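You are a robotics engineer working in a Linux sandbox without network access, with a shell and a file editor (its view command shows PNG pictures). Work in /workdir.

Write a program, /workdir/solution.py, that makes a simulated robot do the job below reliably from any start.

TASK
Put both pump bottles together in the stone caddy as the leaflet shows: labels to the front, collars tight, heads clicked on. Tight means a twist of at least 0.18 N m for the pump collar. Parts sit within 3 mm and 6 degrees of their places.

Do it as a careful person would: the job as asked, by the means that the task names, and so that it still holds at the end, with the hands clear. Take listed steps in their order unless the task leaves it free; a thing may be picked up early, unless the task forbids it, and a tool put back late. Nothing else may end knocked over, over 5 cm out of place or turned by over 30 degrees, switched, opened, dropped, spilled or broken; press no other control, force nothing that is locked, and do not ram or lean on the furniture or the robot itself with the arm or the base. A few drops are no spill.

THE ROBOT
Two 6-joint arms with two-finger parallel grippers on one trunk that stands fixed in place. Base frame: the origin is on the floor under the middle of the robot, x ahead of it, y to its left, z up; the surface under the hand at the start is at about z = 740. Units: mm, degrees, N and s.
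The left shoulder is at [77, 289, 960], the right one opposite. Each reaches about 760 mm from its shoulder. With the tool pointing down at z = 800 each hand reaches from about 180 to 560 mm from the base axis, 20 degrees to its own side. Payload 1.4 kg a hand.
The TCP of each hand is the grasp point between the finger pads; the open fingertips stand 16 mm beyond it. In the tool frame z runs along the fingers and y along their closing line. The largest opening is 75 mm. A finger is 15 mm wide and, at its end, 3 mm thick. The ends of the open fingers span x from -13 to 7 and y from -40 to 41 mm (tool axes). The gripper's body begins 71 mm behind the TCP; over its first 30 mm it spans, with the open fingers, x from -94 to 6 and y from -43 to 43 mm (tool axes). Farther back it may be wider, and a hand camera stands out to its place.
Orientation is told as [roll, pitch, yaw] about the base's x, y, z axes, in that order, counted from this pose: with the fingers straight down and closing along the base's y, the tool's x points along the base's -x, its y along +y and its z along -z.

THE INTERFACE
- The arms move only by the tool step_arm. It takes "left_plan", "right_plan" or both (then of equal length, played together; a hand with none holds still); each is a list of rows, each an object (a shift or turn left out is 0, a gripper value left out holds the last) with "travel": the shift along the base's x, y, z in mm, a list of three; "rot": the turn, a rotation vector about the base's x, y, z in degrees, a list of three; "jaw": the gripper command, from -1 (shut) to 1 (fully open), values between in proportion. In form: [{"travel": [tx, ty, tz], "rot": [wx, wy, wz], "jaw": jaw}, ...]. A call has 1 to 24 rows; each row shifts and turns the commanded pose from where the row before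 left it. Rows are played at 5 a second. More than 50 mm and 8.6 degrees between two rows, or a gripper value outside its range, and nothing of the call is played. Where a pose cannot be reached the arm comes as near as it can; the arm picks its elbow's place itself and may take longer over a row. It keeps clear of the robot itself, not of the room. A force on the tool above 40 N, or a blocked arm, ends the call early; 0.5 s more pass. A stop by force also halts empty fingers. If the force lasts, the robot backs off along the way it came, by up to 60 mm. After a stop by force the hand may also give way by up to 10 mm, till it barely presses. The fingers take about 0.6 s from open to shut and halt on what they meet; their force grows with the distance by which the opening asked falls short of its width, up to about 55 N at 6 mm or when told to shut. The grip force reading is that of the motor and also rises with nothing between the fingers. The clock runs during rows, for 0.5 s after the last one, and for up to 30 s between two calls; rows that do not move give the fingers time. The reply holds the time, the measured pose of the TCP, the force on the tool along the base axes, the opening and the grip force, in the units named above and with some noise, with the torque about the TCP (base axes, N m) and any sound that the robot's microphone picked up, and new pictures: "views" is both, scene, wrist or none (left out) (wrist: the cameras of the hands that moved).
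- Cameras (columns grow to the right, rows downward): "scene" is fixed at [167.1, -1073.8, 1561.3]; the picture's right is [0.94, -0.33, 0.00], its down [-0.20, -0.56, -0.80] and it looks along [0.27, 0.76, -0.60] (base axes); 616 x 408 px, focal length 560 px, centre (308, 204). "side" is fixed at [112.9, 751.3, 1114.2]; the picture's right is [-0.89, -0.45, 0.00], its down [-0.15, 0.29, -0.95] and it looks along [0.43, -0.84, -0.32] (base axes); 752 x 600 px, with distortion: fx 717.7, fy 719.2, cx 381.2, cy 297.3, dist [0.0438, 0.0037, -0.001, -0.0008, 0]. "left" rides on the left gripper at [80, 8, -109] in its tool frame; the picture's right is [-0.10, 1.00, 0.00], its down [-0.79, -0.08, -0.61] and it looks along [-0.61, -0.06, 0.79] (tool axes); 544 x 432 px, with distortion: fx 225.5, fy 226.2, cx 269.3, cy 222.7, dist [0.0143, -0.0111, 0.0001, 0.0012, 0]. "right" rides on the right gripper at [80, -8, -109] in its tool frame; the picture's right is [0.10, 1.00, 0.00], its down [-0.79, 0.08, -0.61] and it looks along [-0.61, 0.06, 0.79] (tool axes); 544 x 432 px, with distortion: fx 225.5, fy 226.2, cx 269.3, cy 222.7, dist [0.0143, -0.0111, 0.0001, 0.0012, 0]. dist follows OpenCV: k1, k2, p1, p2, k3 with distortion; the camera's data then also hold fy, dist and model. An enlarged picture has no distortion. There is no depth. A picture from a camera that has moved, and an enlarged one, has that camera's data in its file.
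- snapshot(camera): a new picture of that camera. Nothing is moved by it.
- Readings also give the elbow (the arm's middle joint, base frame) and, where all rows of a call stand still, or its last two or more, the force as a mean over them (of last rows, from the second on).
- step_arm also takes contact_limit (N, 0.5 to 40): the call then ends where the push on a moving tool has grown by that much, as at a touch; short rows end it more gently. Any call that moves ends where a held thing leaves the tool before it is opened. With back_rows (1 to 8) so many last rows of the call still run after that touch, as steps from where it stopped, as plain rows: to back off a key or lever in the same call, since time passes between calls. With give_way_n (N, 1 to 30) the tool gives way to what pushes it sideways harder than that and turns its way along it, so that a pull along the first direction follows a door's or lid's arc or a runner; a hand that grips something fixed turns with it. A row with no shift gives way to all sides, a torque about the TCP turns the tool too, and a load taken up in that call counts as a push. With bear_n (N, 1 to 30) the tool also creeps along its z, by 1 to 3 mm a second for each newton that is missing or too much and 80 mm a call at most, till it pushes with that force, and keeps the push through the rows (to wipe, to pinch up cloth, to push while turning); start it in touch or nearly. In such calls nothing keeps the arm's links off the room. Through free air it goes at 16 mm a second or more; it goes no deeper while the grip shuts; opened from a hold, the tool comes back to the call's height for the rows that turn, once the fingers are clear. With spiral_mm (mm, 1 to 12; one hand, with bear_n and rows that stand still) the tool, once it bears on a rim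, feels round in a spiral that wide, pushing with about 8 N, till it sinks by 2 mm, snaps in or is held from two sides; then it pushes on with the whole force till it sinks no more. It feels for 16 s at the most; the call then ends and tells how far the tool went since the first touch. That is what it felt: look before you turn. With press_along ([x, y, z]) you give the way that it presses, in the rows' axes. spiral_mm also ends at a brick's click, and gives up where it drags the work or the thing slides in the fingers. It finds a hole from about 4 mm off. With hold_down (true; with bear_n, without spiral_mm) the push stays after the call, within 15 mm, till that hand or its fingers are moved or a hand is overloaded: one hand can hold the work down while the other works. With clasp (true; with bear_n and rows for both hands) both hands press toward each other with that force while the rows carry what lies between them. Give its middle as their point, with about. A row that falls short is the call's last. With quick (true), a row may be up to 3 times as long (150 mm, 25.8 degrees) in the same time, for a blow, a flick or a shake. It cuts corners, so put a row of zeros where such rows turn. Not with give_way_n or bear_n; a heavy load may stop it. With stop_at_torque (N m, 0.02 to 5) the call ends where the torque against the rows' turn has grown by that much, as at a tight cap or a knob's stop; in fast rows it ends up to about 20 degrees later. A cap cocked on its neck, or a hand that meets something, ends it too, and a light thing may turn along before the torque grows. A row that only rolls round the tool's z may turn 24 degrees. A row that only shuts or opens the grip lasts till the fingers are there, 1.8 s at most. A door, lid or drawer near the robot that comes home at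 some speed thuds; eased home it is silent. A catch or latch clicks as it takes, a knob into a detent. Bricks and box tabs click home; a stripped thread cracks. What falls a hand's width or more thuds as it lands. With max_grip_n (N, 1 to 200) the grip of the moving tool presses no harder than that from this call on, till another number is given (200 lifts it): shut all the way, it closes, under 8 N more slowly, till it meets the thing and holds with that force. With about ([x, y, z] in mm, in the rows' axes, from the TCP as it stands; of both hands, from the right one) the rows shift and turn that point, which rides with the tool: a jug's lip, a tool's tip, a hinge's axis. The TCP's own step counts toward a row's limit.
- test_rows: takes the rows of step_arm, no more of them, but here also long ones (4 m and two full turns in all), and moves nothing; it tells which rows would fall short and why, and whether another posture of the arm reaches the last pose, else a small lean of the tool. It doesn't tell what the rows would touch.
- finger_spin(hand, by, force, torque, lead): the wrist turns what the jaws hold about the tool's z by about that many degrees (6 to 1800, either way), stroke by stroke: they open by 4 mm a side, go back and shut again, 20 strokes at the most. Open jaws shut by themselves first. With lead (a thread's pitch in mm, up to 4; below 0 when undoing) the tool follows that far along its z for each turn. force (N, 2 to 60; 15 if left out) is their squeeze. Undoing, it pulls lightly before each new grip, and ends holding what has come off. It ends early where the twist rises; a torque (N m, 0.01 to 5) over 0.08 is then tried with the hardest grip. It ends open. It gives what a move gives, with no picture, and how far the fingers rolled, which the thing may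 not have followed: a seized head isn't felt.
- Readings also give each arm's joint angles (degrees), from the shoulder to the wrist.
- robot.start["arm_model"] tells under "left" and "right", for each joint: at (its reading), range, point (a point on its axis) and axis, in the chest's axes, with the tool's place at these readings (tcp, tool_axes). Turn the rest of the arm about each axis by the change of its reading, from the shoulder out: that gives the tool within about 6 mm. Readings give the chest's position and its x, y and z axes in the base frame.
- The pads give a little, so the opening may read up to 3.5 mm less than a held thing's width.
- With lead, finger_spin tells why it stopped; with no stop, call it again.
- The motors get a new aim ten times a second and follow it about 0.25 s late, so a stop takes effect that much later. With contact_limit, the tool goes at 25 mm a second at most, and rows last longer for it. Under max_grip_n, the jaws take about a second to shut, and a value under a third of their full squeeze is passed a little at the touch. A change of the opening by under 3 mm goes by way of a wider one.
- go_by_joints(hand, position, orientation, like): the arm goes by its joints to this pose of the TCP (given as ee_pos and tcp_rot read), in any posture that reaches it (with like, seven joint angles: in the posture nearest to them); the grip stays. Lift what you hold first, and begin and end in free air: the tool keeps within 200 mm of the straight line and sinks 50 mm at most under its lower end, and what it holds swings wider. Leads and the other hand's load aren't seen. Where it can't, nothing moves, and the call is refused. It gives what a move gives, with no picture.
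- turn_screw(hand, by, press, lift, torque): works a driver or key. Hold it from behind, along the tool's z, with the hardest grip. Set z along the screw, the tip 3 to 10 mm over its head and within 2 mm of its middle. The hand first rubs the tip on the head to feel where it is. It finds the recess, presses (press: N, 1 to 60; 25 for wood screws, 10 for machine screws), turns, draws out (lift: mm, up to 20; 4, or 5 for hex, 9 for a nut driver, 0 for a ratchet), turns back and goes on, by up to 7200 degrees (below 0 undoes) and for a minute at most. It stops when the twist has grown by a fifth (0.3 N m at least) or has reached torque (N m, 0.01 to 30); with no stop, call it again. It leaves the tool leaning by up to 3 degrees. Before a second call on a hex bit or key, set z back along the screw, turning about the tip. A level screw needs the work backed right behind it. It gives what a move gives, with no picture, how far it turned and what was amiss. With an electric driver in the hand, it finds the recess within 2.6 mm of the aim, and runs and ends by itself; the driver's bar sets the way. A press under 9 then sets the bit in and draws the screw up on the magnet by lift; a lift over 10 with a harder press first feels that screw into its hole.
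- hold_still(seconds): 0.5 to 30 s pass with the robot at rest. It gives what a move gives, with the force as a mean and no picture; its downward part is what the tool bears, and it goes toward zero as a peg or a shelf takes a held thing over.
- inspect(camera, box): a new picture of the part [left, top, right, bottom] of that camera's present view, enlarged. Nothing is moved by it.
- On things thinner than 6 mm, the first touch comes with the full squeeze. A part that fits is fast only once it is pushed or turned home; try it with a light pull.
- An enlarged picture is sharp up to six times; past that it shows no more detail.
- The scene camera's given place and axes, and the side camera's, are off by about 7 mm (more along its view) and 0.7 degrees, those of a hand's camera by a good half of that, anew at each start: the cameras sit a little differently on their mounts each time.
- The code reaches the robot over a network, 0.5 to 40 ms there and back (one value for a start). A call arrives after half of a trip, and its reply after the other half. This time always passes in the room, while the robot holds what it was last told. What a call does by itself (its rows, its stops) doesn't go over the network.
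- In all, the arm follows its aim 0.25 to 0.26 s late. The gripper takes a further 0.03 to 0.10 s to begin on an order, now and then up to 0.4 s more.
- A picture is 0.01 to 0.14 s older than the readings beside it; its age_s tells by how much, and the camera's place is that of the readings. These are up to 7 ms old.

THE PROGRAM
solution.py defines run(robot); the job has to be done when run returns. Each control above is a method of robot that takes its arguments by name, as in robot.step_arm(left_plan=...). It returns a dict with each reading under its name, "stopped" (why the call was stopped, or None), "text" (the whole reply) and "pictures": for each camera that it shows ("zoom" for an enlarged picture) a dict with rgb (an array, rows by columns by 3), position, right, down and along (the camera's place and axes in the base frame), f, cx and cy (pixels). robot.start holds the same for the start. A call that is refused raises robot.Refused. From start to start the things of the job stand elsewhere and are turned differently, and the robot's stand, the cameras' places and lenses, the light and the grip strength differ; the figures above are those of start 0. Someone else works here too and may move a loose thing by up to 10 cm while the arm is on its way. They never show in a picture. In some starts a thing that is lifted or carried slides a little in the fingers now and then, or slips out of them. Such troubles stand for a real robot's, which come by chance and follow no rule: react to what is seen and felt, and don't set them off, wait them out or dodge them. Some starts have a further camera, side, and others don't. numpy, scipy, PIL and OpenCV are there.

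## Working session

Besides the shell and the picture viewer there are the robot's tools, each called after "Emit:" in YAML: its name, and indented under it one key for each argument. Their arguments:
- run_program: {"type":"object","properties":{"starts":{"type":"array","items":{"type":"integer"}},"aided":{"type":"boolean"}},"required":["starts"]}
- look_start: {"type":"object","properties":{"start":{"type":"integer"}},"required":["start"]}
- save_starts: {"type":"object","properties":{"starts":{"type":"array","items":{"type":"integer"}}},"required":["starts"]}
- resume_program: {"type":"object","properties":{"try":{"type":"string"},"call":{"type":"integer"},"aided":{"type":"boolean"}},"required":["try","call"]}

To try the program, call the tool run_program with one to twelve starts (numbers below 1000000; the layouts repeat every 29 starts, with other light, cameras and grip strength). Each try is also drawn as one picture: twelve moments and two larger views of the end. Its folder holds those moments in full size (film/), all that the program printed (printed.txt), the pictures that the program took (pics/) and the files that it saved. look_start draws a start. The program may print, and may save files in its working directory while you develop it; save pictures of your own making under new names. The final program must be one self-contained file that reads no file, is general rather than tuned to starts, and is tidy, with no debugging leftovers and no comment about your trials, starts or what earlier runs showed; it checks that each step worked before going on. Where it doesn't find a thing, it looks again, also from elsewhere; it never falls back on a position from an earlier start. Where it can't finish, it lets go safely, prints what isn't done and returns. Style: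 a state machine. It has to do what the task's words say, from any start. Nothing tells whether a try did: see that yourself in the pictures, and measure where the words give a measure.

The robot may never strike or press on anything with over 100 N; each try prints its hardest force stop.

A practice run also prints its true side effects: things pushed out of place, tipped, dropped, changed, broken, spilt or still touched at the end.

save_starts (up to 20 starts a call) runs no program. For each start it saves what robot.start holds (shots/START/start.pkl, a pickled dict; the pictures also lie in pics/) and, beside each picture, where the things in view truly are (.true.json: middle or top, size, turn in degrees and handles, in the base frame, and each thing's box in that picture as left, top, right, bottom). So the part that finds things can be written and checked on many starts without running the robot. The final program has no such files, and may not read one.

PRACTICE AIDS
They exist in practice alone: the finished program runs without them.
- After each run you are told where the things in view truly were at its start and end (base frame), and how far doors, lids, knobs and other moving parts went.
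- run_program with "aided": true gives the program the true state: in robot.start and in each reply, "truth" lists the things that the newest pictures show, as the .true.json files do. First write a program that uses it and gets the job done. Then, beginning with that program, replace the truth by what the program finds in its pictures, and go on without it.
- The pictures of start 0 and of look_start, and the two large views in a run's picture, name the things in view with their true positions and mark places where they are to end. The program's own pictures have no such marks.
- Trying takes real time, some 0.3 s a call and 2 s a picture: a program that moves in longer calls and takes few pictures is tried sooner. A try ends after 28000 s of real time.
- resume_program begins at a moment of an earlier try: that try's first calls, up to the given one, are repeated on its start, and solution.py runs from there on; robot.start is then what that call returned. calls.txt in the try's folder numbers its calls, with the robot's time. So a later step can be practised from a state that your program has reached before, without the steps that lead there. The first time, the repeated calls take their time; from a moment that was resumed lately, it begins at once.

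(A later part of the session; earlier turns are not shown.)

Emit:
run_program:
  starts: [580000,580001,580002,580004,580007,580009,580010,580013,580018,580021,580024,580027]

```text
start 580000: the program ran to its end; ended at 700 s after 574 calls; force stops 0; side effects: none; picture: runs/064_start580000/film.png
truly, at the start (base frame, mm): stone caddy middle [503.0, -45.0, 756.0], turned -111.0 degrees; hand wash bottle middle [620.0, 161.0, 794.0], turned -94.0 degrees; pump barrel middle [330.0, -395.0, 751.0], turned -19.0 degrees; pump spring middle [547.0, -380.0, 753.0], turned 36.0 degrees; pump piston middle [497.0, -222.0, 764.0], turned 51.0 degrees; dish soap bottle middle [575.0, 246.0, 794.0], turned -108.0 degrees; pump barrel middle [344.0, -174.0, 752.0], turned 158.0 degrees; pump spring middle [696.0, -201.0, 753.0], turned -99.0 degrees; pump piston middle [694.0, -71.0, 764.0], turned 157.0 degrees; pump collar middle [323.0, 46.0, 755.0], turned -71.0 degrees; pump head middle [487.0, 177.0, 752.0], turned 162.0 degrees; pump collar middle [380.0, 134.0, 755.0], turned -58.0 degrees; pump head middle [388.0, 331.0, 752.0], turned -85.0 degrees; pump stand middle [572.0, -265.0, 778.0], turned -90.0 degrees
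truly, at the end (base frame, mm): stone caddy middle [503.0, -45.0, 756.0], turned -111.0 degrees; hand wash bottle middle [522.0, 3.0, 802.0], turned -111.0 degrees; pump barrel middle [522.0, 3.0, 815.0], turned 87.0 degrees; pump spring middle [522.0, 4.0, 843.0], turned -15.0 degrees; pump piston middle [522.0, 3.0, 880.0], turned 60.0 degrees; dish soap bottle middle [485.0, -94.0, 802.0], turned -112.0 degrees; pump barrel middle [485.0, -94.0, 815.0], turned 65.0 degrees; pump spring middle [485.0, -94.0, 843.0], turned -13.0 degrees; pump piston middle [485.0, -94.0, 880.0], turned 91.0 degrees; pump collar middle [522.0, 3.0, 858.0], turned -99.0 degrees; pump head middle [475.0, -91.0, 906.0], turned -109.0 degrees; pump collar middle [485.0, -94.0, 858.0], turned -112.0 degrees; pump head middle [512.0, 7.0, 906.0], turned -112.0 degrees; pump stand middle [572.0, -265.0, 778.0], turned -90.0 degrees
Both pump bottles are put together.

start 580001: the program ran to its end; ended at 809 s after 697 calls; force stops 0; side effects: none; picture: runs/064_start580001/film.png
truly, at the start (base frame, mm): stone caddy middle [570.0, -203.0, 756.0], turned -25.0 degrees; hand wash bottle middle [532.0, 21.0, 794.0], turned -113.0 degrees; pump barrel middle [714.0, -546.0, 752.0], turned 27.0 degrees; pump spring middle [499.0, -538.0, 753.0], turned 172.0 degrees; pump piston middle [401.0, -444.0, 764.0], turned -16.0 degrees; dish soap bottle middle [558.0, 150.0, 794.0], turned -90.0 degrees; pump barrel middle [394.0, -223.0, 752.0], turned -24.0 degrees; pump spring middle [397.0, -572.0, 753.0], turned -63.0 degrees; pump piston middle [567.0, -642.0, 764.0], turned 4.0 degrees; pump collar middle [416.0, -25.0, 755.0], turned -73.0 degrees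; pump head middle [453.0, 141.0, 752.0], turned -102.0 degrees; pump collar middle [454.0, 72.0, 755.0], turned -74.0 degrees; pump head middle [562.0, 219.0, 752.0], turned -74.0 degrees; pump stand middle [622.0, -415.0, 778.0], turned -90.0 degrees
truly, at the end (base frame, mm): stone caddy middle [570.0, -203.0, 756.0], turned -25.0 degrees; hand wash bottle middle [523.0, -181.0, 802.0], turned -25.0 degrees; pump barrel middle [522.0, -181.0, 815.0], turned 27.0 degrees; pump spring middle [521.0, -181.0, 843.0], turned 162.0 degrees; pump piston middle [618.0, -224.0, 880.0], turned -32.0 degrees; dish soap bottle middle [617.0, -225.0, 802.0], turned -25.0 degrees; pump barrel middle [618.0, -225.0, 815.0], turned 64.0 degrees; pump piston middle [522.0, -180.0, 880.0], turned -10.0 degrees; pump collar middle [617.0, -225.0, 858.0], turned -38.0 degrees; pump head middle [518.0, -190.0, 906.0], turned -26.0 degrees; pump collar middle [523.0, -181.0, 858.0], turned -133.0 degrees; pump head middle [613.0, -234.0, 906.0], turned -25.0 degrees
Setback in approach: the collar is not where it was.
Both pump bottles are put together.

start 580002: the program ran to its end; ended at 709 s after 575 calls; force stops 0; side effects: none; picture: runs/064_start580002/film.png
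truly, at the start (base frame, mm): stone caddy middle [521.0, -40.0, 756.0], turned -95.0 degrees; hand wash bottle middle [498.0, 114.0, 794.0], turned -58.0 degrees; pump barrel middle [509.0, -424.0, 752.0], turned 115.0 degrees; pump spring middle [317.0, -153.0, 753.0], turned -68.0 degrees; pump piston middle [499.0, -198.0, 764.0], turned -121.0 degrees; dish soap bottle middle [645.0, 193.0, 794.0], turned -63.0 degrees; pump barrel middle [394.0, -159.0, 751.0], turned -14.0 degrees; pump spring middle [617.0, 3.0, 753.0], turned 69.0 degrees; pump piston middle [671.0, -201.0, 764.0], turned -8.0 degrees; pump collar middle [321.0, 49.0, 755.0], turned -84.0 degrees; pump head middle [410.0, 271.0, 752.0], turned 163.0 degrees; pump collar middle [349.0, 183.0, 755.0], turned -100.0 degrees; pump head middle [537.0, 350.0, 752.0], turned -55.0 degrees; pump stand middle [572.0, -265.0, 778.0], turned -90.0 degrees
truly, at the end (base frame, mm): stone caddy middle [521.0, -40.0, 756.0], turned -95.0 degrees; hand wash bottle middle [525.0, 11.0, 802.0], turned -95.0 degrees; pump barrel middle [517.0, -92.0, 815.0], turned 62.0 degrees; pump spring middle [526.0, 12.0, 843.0], turned -3.0 degrees; pump piston middle [526.0, 11.0, 880.0], turned -26.0 degrees; dish soap bottle middle [516.0, -92.0, 802.0], turned -95.0 degrees; pump barrel middle [526.0, 11.0, 815.0], turned 101.0 degrees; pump spring middle [516.0, -93.0, 843.0], turned 77.0 degrees; pump piston middle [517.0, -92.0, 880.0], turned -24.0 degrees; pump collar middle [516.0, -92.0, 858.0], turned -50.0 degrees; pump head middle [506.0, -91.0, 906.0], turned -94.0 degrees; pump collar middle [525.0, 11.0, 858.0], turned -118.0 degrees; pump head middle [515.0, 12.0, 906.0], turned -97.0 degrees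; pump stand middle [572.0, -265.0, 778.0], turned -90.0 degrees
Both pump bottles are put together.

start 580004: the program ran to its end; ended at 863 s after 710 calls; force stops 0; side effects: none; picture: runs/064_start580004/film.png
truly, at the start (base frame, mm): stone caddy middle [581.0, 34.0, 756.0], turned 9.0 degrees; hand wash bottle middle [604.0, 161.0, 794.0], turned -51.0 degrees; pump barrel middle [346.0, -279.0, 753.0], turned -69.0 degrees; pump spring middle [446.0, -7.0, 753.0], turned 123.0 degrees; pump piston middle [569.0, -389.0, 764.0], turned -22.0 degrees; dish soap bottle middle [664.0, 295.0, 794.0], turned -113.0 degrees; pump barrel middle [574.0, -148.0, 752.0], turned -34.0 degrees; pump spring middle [398.0, 11.0, 753.0], turned 81.0 degrees; pump piston middle [414.0, -152.0, 764.0], turned -177.0 degrees; pump collar middle [488.0, 213.0, 755.0], turned 12.0 degrees; pump head middle [546.0, 296.0, 752.0], turned -126.0 degrees; pump collar middle [407.0, 152.0, 755.0], turned -14.0 degrees; pump head middle [425.0, 356.0, 752.0], turned -111.0 degrees; pump stand middle [622.0, -215.0, 778.0], turned -90.0 degrees
truly, at the end (base frame, mm): stone caddy middle [581.0, 34.0, 756.0], turned 9.0 degrees; hand wash bottle middle [530.0, 26.0, 802.0], turned 9.0 degrees; pump barrel middle [530.0, 26.0, 815.0], turned 2.0 degrees; pump spring middle [529.0, 26.0, 843.0], turned 12.0 degrees; pump piston middle [530.0, 27.0, 880.0], turned -68.0 degrees; dish soap bottle middle [632.0, 42.0, 802.0], turned 9.0 degrees; pump barrel middle [633.0, 42.0, 815.0], turned 108.0 degrees; pump spring middle [633.0, 43.0, 843.0], turned 127.0 degrees; pump piston middle [633.0, 42.0, 880.0], turned 163.0 degrees; pump collar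 middle [530.0, 26.0, 858.0], turned -68.0 degrees; pump head middle [634.0, 32.0, 906.0], turned 8.0 degrees; pump collar middle [632.0, 42.0, 858.0], turned -71.0 degrees; pump head middle [532.0, 16.0, 906.0], turned 10.0 degrees
Both pump bottles are put together.

start 580007: the program ran to its end; ended at 828 s after 680 calls; force stops 0; side effects: none; picture: runs/064_start580007/film.png
truly, at the start (base frame, mm): stone caddy middle [509.0, -169.0, 756.0], turned 80.0 degrees; hand wash bottle middle [533.0, 81.0, 794.0], turned -89.0 degrees; pump barrel middle [711.0, -344.0, 752.0], turned -10.0 degrees; pump spring middle [354.0, -362.0, 753.0], turned -109.0 degrees; pump piston middle [512.0, -520.0, 764.0], turned -93.0 degrees; dish soap bottle middle [606.0, 48.0, 794.0], turned -103.0 degrees; pump barrel middle [576.0, -526.0, 752.0], turned -9.0 degrees; pump spring middle [479.0, -329.0, 753.0], turned 130.0 degrees; pump piston middle [723.0, -219.0, 764.0], turned -164.0 degrees; pump collar middle [472.0, -8.0, 755.0], turned -40.0 degrees; pump head middle [367.0, 167.0, 752.0], turned 11.0 degrees; pump collar middle [405.0, 32.0, 755.0], turned -89.0 degrees; pump head middle [536.0, 176.0, 752.0], turned -116.0 degrees; pump stand middle [622.0, -365.0, 778.0], turned -90.0 degrees
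truly, at the end (base frame, mm): stone caddy middle [509.0, -169.0, 756.0], turned 80.0 degrees; hand wash bottle middle [499.0, -221.0, 802.0], turned 78.0 degrees; pump barrel middle [518.0, -119.0, 815.0], turned 73.0 degrees; pump spring middle [499.0, -221.0, 843.0], turned 119.0 degrees; pump piston middle [518.0, -119.0, 880.0], turned -51.0 degrees; dish soap bottle middle [518.0, -119.0, 802.0], turned 80.0 degrees; pump barrel middle [500.0, -221.0, 815.0], turned 126.0 degrees; pump spring middle [518.0, -120.0, 843.0], turned 55.0 degrees; pump piston middle [500.0, -221.0, 880.0], turned -117.0 degrees; pump collar middle [499.0, -221.0, 858.0], turned -102.0 degrees; pump head middle [528.0, -120.0, 906.0], turned 82.0 degrees; pump collar middle [518.0, -119.0, 858.0], turned -68.0 degrees; pump head middle [510.0, -223.0, 906.0], turned 80.0 degrees; pump stand middle [623.0, -365.0, 778.0], turned -90.0 degrees
Both pump bottles are put together.

start 580009: the program ran to its end; ended at 669 s after 544 calls; force stops 0; side effects: none; picture: runs/064_start580009/film.png
truly, at the start (base frame, mm): stone caddy middle [514.0, -137.0, 756.0], turned -94.0 degrees; hand wash bottle middle [650.0, 68.0, 794.0], turned -49.0 degrees; pump barrel middle [505.0, -426.0, 752.0], turned -121.0 degrees; pump spring middle [363.0, -125.0, 753.0], turned 5.0 degrees; pump piston middle [628.0, -188.0, 764.0], turned -141.0 degrees; dish soap bottle middle [555.0, 156.0, 794.0], turned -70.0 degrees; pump barrel middle [369.0, -391.0, 751.0], turned 18.0 degrees; pump spring middle [599.0, -109.0, 753.0], turned -177.0 degrees; pump piston middle [412.0, -158.0, 764.0], turned -42.0 degrees; pump collar middle [401.0, 7.0, 755.0], turned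 -54.0 degrees; pump head middle [474.0, 189.0, 752.0], turned -157.0 degrees; pump collar middle [440.0, 105.0, 755.0], turned -50.0 degrees; pump head middle [579.0, 287.0, 752.0], turned -84.0 degrees; pump stand middle [622.0, -365.0, 778.0], turned -90.0 degrees
truly, at the end (base frame, mm): stone caddy middle [514.0, -137.0, 756.0], turned -94.0 degrees; hand wash bottle middle [517.0, -86.0, 802.0], turned -94.0 degrees; pump barrel middle [510.0, -189.0, 815.0], turned 176.0 degrees; pump spring middle [516.0, -86.0, 843.0], turned -73.0 degrees; pump piston middle [510.0, -189.0, 880.0], turned 146.0 degrees; dish soap bottle middle [510.0, -189.0, 802.0], turned -94.0 degrees; pump barrel middle [517.0, -86.0, 815.0], turned 47.0 degrees; pump spring middle [510.0, -190.0, 843.0], turned 149.0 degrees; pump piston middle [517.0, -86.0, 880.0], turned -39.0 degrees; pump collar middle [517.0, -86.0, 858.0], turned -59.0 degrees; pump head middle [500.0, -188.0, 906.0], turned -94.0 degrees; pump collar middle [511.0, -189.0, 858.0], turned -133.0 degrees; pump head middle [507.0, -85.0, 906.0], turned -93.0 degrees
Both pump bottles are put together.

start 580010: the program ran to its end; ended at 904 s after 776 calls; force stops 0; side effects: none; picture: runs/064_start580010/film.png
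truly, at the start (base frame, mm): stone caddy middle [575.0, 15.0, 756.0], turned -134.0 degrees; hand wash bottle middle [565.0, 234.0, 794.0], turned -48.0 degrees; pump barrel middle [455.0, -316.0, 752.0], turned 52.0 degrees; pump spring middle [704.0, -122.0, 753.0], turned -64.0 degrees; pump piston middle [401.0, -193.0, 764.0], turned -54.0 degrees; dish soap bottle middle [676.0, 285.0, 794.0], turned 69.0 degrees; pump barrel middle [472.0, -191.0, 752.0], turned 24.0 degrees; pump spring middle [357.0, -348.0, 753.0], turned -28.0 degrees; pump piston middle [414.0, -90.0, 764.0], turned 71.0 degrees; pump collar middle [406.0, 48.0, 755.0], turned 27.0 degrees; pump head middle [453.0, 324.0, 752.0], turned -7.0 degrees; pump collar middle [424.0, 156.0, 755.0], turned -61.0 degrees; pump head middle [588.0, 327.0, 752.0], turned 133.0 degrees; pump stand middle [622.0, -215.0, 778.0], turned -90.0 degrees
truly, at the end (base frame, mm): stone caddy middle [575.0, 15.0, 756.0], turned -134.0 degrees; hand wash bottle middle [611.0, 52.0, 802.0], turned -134.0 degrees; pump barrel middle [540.0, -24.0, 815.0], turned 67.0 degrees; pump spring middle [611.0, 52.0, 843.0], turned 25.0 degrees; pump piston middle [611.0, 51.0, 880.0], turned -28.0 degrees; dish soap bottle middle [539.0, -24.0, 802.0], turned -134.0 degrees; pump barrel middle [611.0, 52.0, 815.0], turned 111.0 degrees; pump spring middle [540.0, -23.0, 843.0], turned -93.0 degrees; pump piston middle [540.0, -24.0, 880.0], turned 26.0 degrees; pump collar middle [611.0, 52.0, 858.0], turned 102.0 degrees; pump head middle [603.0, 59.0, 906.0], turned -134.0 degrees; pump collar middle [539.0, -24.0, 858.0], turned -129.0 degrees; pump head middle [532.0, -16.0, 906.0], turned -134.0 degrees
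Both pump bottles are put together.

start 580013: the program ran to its end; ended at 668 s after 560 calls; force stops 0; side effects: none; picture: runs/064_start580013/film.png
truly, at the start (base frame, mm): stone caddy middle [388.0, 32.0, 756.0], turned 155.0 degrees; hand wash bottle middle [433.0, 211.0, 794.0], turned -94.0 degrees; pump barrel middle [526.0, 226.0, 752.0], turned 47.0 degrees; pump spring middle [443.0, -144.0, 753.0], turned -78.0 degrees; pump piston middle [424.0, -313.0, 764.0], turned -139.0 degrees; dish soap bottle middle [585.0, 320.0, 794.0], turned -136.0 degrees; pump barrel middle [380.0, -218.0, 752.0], turned -94.0 degrees; pump spring middle [459.0, -96.0, 753.0], turned -84.0 degrees; pump piston middle [316.0, -98.0, 764.0], turned -3.0 degrees; pump collar middle [344.0, 163.0, 755.0], turned -76.0 degrees; pump head middle [431.0, 295.0, 752.0], turned 32.0 degrees; pump collar middle [327.0, 269.0, 755.0], turned -62.0 degrees; pump head middle [384.0, 376.0, 752.0], turned -115.0 degrees; pump stand middle [522.0, -215.0, 778.0], turned -90.0 degrees
truly, at the end (base frame, mm): stone caddy middle [388.0, 32.0, 756.0], turned 155.0 degrees; hand wash bottle middle [436.0, 10.0, 802.0], turned 154.0 degrees; pump barrel middle [341.0, 53.0, 815.0], turned 64.0 degrees; pump piston middle [340.0, 53.0, 880.0], turned -82.0 degrees; dish soap bottle middle [341.0, 53.0, 802.0], turned 154.0 degrees; pump barrel middle [436.0, 10.0, 815.0], turned -163.0 degrees; pump piston middle [436.0, 9.0, 880.0], turned -105.0 degrees; pump collar middle [341.0, 53.0, 858.0], turned 125.0 degrees; pump head middle [345.0, 63.0, 906.0], turned 156.0 degrees; pump collar middle [436.0, 10.0, 858.0], turned -54.0 degrees; pump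 head middle [440.0, 19.0, 906.0], turned 155.0 degrees; pump stand middle [522.0, -215.0, 778.0], turned -90.0 degrees
Setback in approach: the collar is not where it was.
Both pump bottles are put together.

start 580018: the program ran to its end; ended at 822 s after 688 calls; force stops 0; side effects: none; picture: runs/064_start580018/film.png
truly, at the start (base frame, mm): stone caddy middle [600.0, -12.0, 756.0], turned -94.0 degrees; hand wash bottle middle [760.0, 59.0, 794.0], turned -57.0 degrees; pump barrel middle [544.0, -216.0, 752.0], turned 69.0 degrees; pump spring middle [471.0, -97.0, 753.0], turned 173.0 degrees; pump piston middle [710.0, -97.0, 764.0], turned -151.0 degrees; dish soap bottle middle [663.0, 255.0, 794.0], turned -114.0 degrees; pump barrel middle [554.0, -405.0, 752.0], turned 179.0 degrees; pump spring middle [757.0, -319.0, 753.0], turned 158.0 degrees; pump piston middle [416.0, -138.0, 764.0], turned -106.0 degrees; pump collar middle [436.0, -25.0, 755.0], turned -12.0 degrees; pump head middle [555.0, 262.0, 752.0], turned -110.0 degrees; pump collar middle [494.0, 179.0, 755.0], turned 24.0 degrees; pump head middle [445.0, 314.0, 752.0], turned -59.0 degrees
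truly, at the end (base frame, mm): stone caddy middle [600.0, -12.0, 756.0], turned -94.0 degrees; hand wash bottle middle [603.0, 39.0, 802.0], turned -94.0 degrees; pump barrel middle [597.0, -64.0, 815.0], turned 85.0 degrees; pump spring middle [604.0, 40.0, 843.0], turned -136.0 degrees; pump piston middle [597.0, -64.0, 880.0], turned 169.0 degrees; dish soap bottle middle [596.0, -64.0, 802.0], turned -94.0 degrees; pump barrel middle [603.0, 39.0, 815.0], turned 134.0 degrees; pump spring middle [597.0, -63.0, 843.0], turned 148.0 degrees; pump piston middle [603.0, 39.0, 880.0], turned -23.0 degrees; pump collar middle [603.0, 39.0, 858.0], turned -1.0 degrees; pump head middle [586.0, -64.0, 906.0], turned -93.0 degrees; pump collar middle [596.0, -64.0, 858.0], turned -35.0 degrees; pump head middle [592.0, 40.0, 906.0], turned -93.0 degrees
Both pump bottles are put together.

start 580021: the program ran to its end; ended at 773 s after 586 calls; force stops 0; side effects: none; picture: runs/064_start580021/film.png
truly, at the start (base frame, mm): stone caddy middle [440.0, -98.0, 756.0], turned -13.0 degrees; hand wash bottle middle [483.0, 143.0, 794.0], turned -23.0 degrees; pump barrel middle [667.0, -86.0, 752.0], turned -140.0 degrees; pump spring middle [384.0, -246.0, 753.0], turned -135.0 degrees; pump piston middle [443.0, -248.0, 764.0], turned -131.0 degrees; dish soap bottle middle [589.0, 122.0, 794.0], turned -133.0 degrees; pump barrel middle [408.0, -379.0, 752.0], turned -167.0 degrees; pump spring middle [338.0, -256.0, 753.0], turned -129.0 degrees; pump piston middle [686.0, -215.0, 764.0], turned -64.0 degrees; pump collar middle [321.0, 45.0, 755.0], turned -75.0 degrees; pump head middle [475.0, 220.0, 752.0], turned -73.0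 degrees; pump collar middle [360.0, 167.0, 755.0], turned -92.0 degrees; pump head middle [357.0, 297.0, 752.0], turned -94.0 degrees; pump stand middle [572.0, -315.0, 778.0], turned -90.0 degrees
truly, at the end (base frame, mm): stone caddy middle [440.0, -98.0, 756.0], turned -13.0 degrees; hand wash bottle middle [390.0, -86.0, 802.0], turned -15.0 degrees; pump barrel middle [390.0, -87.0, 815.0], turned 105.0 degrees; pump spring middle [389.0, -87.0, 843.0], turned -159.0 degrees; pump piston middle [491.0, -109.0, 880.0], turned -163.0 degrees; dish soap bottle middle [491.0, -109.0, 802.0], turned -14.0 degrees; pump barrel middle [491.0, -109.0, 815.0], turned 53.0 degrees; pump spring middle [492.0, -109.0, 843.0], turned -38.0 degrees; pump piston middle [389.0, -86.0, 880.0], turned -80.0 degrees; pump collar middle [491.0, -109.0, 858.0], turned -92.0 degrees; pump head middle [387.0, -97.0, 906.0], turned -13.0 degrees; pump collar middle [390.0, -86.0, 858.0], turned -126.0 degrees; pump head middle [489.0, -119.0, 906.0], turned -13.0 degrees; pump stand middle [572.0, -315.0, 778.0], turned -90.0 degrees
Both pump bottles are put together.

start 580024: the program ran to its end; ended at 780 s after 629 calls; force stops 0; side effects: none; picture: runs/064_start580024/film.png
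truly, at the start (base frame, mm): stone caddy middle [532.0, -30.0, 756.0], turned -56.0 degrees; hand wash bottle middle [514.0, 158.0, 794.0], turned -58.0 degrees; pump barrel middle [598.0, -528.0, 752.0], turned 97.0 degrees; pump spring middle [366.0, -384.0, 753.0], turned 71.0 degrees; pump piston middle [386.0, -87.0, 764.0], turned 9.0 degrees; dish soap bottle middle [692.0, 248.0, 794.0], turned -93.0 degrees; pump barrel middle [695.0, -82.0, 752.0], turned -157.0 degrees; pump spring middle [486.0, -364.0, 753.0], turned 96.0 degrees; pump piston middle [540.0, -425.0, 764.0], turned -172.0 degrees; pump collar middle [365.0, 23.0, 755.0], turned -93.0 degrees; pump head middle [462.0, 280.0, 752.0], turned -134.0 degrees; pump collar middle [372.0, 87.0, 755.0], turned -23.0 degrees; pump head middle [379.0, 304.0, 752.0], turned -57.0 degrees; pump stand middle [622.0, -265.0, 778.0], turned -90.0 degrees
truly, at the end (base frame, mm): stone caddy middle [532.0, -30.0, 756.0], turned -56.0 degrees; hand wash bottle middle [503.0, 13.0, 802.0], turned -57.0 degrees; pump barrel middle [502.0, 13.0, 815.0], turned 72.0 degrees; pump spring middle [503.0, 13.0, 843.0], turned 61.0 degrees; pump piston middle [562.0, -74.0, 880.0], turned -6.0 degrees; dish soap bottle middle [562.0, -74.0, 802.0], turned -56.0 degrees; pump barrel middle [562.0, -74.0, 815.0], turned 74.0 degrees; pump spring middle [562.0, -73.0, 843.0], turned -155.0 degrees; pump piston middle [503.0, 13.0, 880.0], turned -89.0 degrees; pump collar middle [562.0, -74.0, 858.0], turned -129.0 degrees; pump head middle [553.0, -80.0, 906.0], turned -56.0 degrees; pump collar middle [503.0, 13.0, 858.0], turned -59.0 degrees; pump head middle [494.0, 7.0, 906.0], turned -56.0 degrees
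Both pump bottles are put together.

start 580027: the program ran to its end; ended at 861 s after 721 calls; force stops 0; side effects: none; picture: runs/064_start580027/film.png
truly, at the start (base frame, mm): stone caddy middle [468.0, -22.0, 756.0], turned 90.0 degrees; hand wash bottle middle [591.0, 236.0, 794.0], turned -80.0 degrees; pump barrel middle [674.0, -185.0, 752.0], turned 134.0 degrees; pump spring middle [459.0, -156.0, 753.0], turned -171.0 degrees; pump piston middle [572.0, 19.0, 764.0], turned 31.0 degrees; dish soap bottle middle [701.0, 224.0, 794.0], turned -90.0 degrees; pump barrel middle [509.0, -451.0, 752.0], turned -118.0 degrees; pump spring middle [326.0, -303.0, 753.0], turned 80.0 degrees; pump piston middle [653.0, -311.0, 764.0], turned 162.0 degrees; pump collar middle [477.0, 189.0, 755.0], turned -112.0 degrees; pump head middle [390.0, 295.0, 752.0], turned -80.0 degrees; pump collar middle [361.0, 151.0, 755.0], turned -75.0 degrees; pump head middle [421.0, 424.0, 752.0], turned 3.0 degrees; pump stand middle [572.0, -215.0, 778.0], turned -90.0 degrees
truly, at the end (base frame, mm): stone caddy middle [468.0, -22.0, 756.0], turned 90.0 degrees; hand wash bottle middle [468.0, -74.0, 802.0], turned 90.0 degrees; pump barrel middle [468.0, -74.0, 815.0], turned 82.0 degrees; pump spring middle [467.0, 31.0, 843.0], turned -162.0 degrees; pump piston middle [468.0, -74.0, 880.0], turned 53.0 degrees; dish soap bottle middle [467.0, 30.0, 802.0], turned 89.0 degrees; pump barrel middle [467.0, 31.0, 815.0], turned 55.0 degrees; pump spring middle [468.0, -73.0, 843.0], turned 63.0 degrees; pump piston middle [467.0, 31.0, 880.0], turned -146.0 degrees; pump collar middle [467.0, 30.0, 858.0], turned 177.0 degrees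; pump head middle [478.0, -74.0, 906.0], turned 89.0 degrees; pump collar middle [468.0, -74.0, 858.0], turned 163.0 degrees; pump head middle [477.0, 31.0, 906.0], turned 90.0 degrees; pump stand middle [574.0, -214.0, 778.0], turned -90.0 degrees
Setback in carry: the right arm was stopped: stopped in row 11 (right hand): the held thing left the tool; the commanded pose is now the measured one.
Both pump bottles are put together.
```

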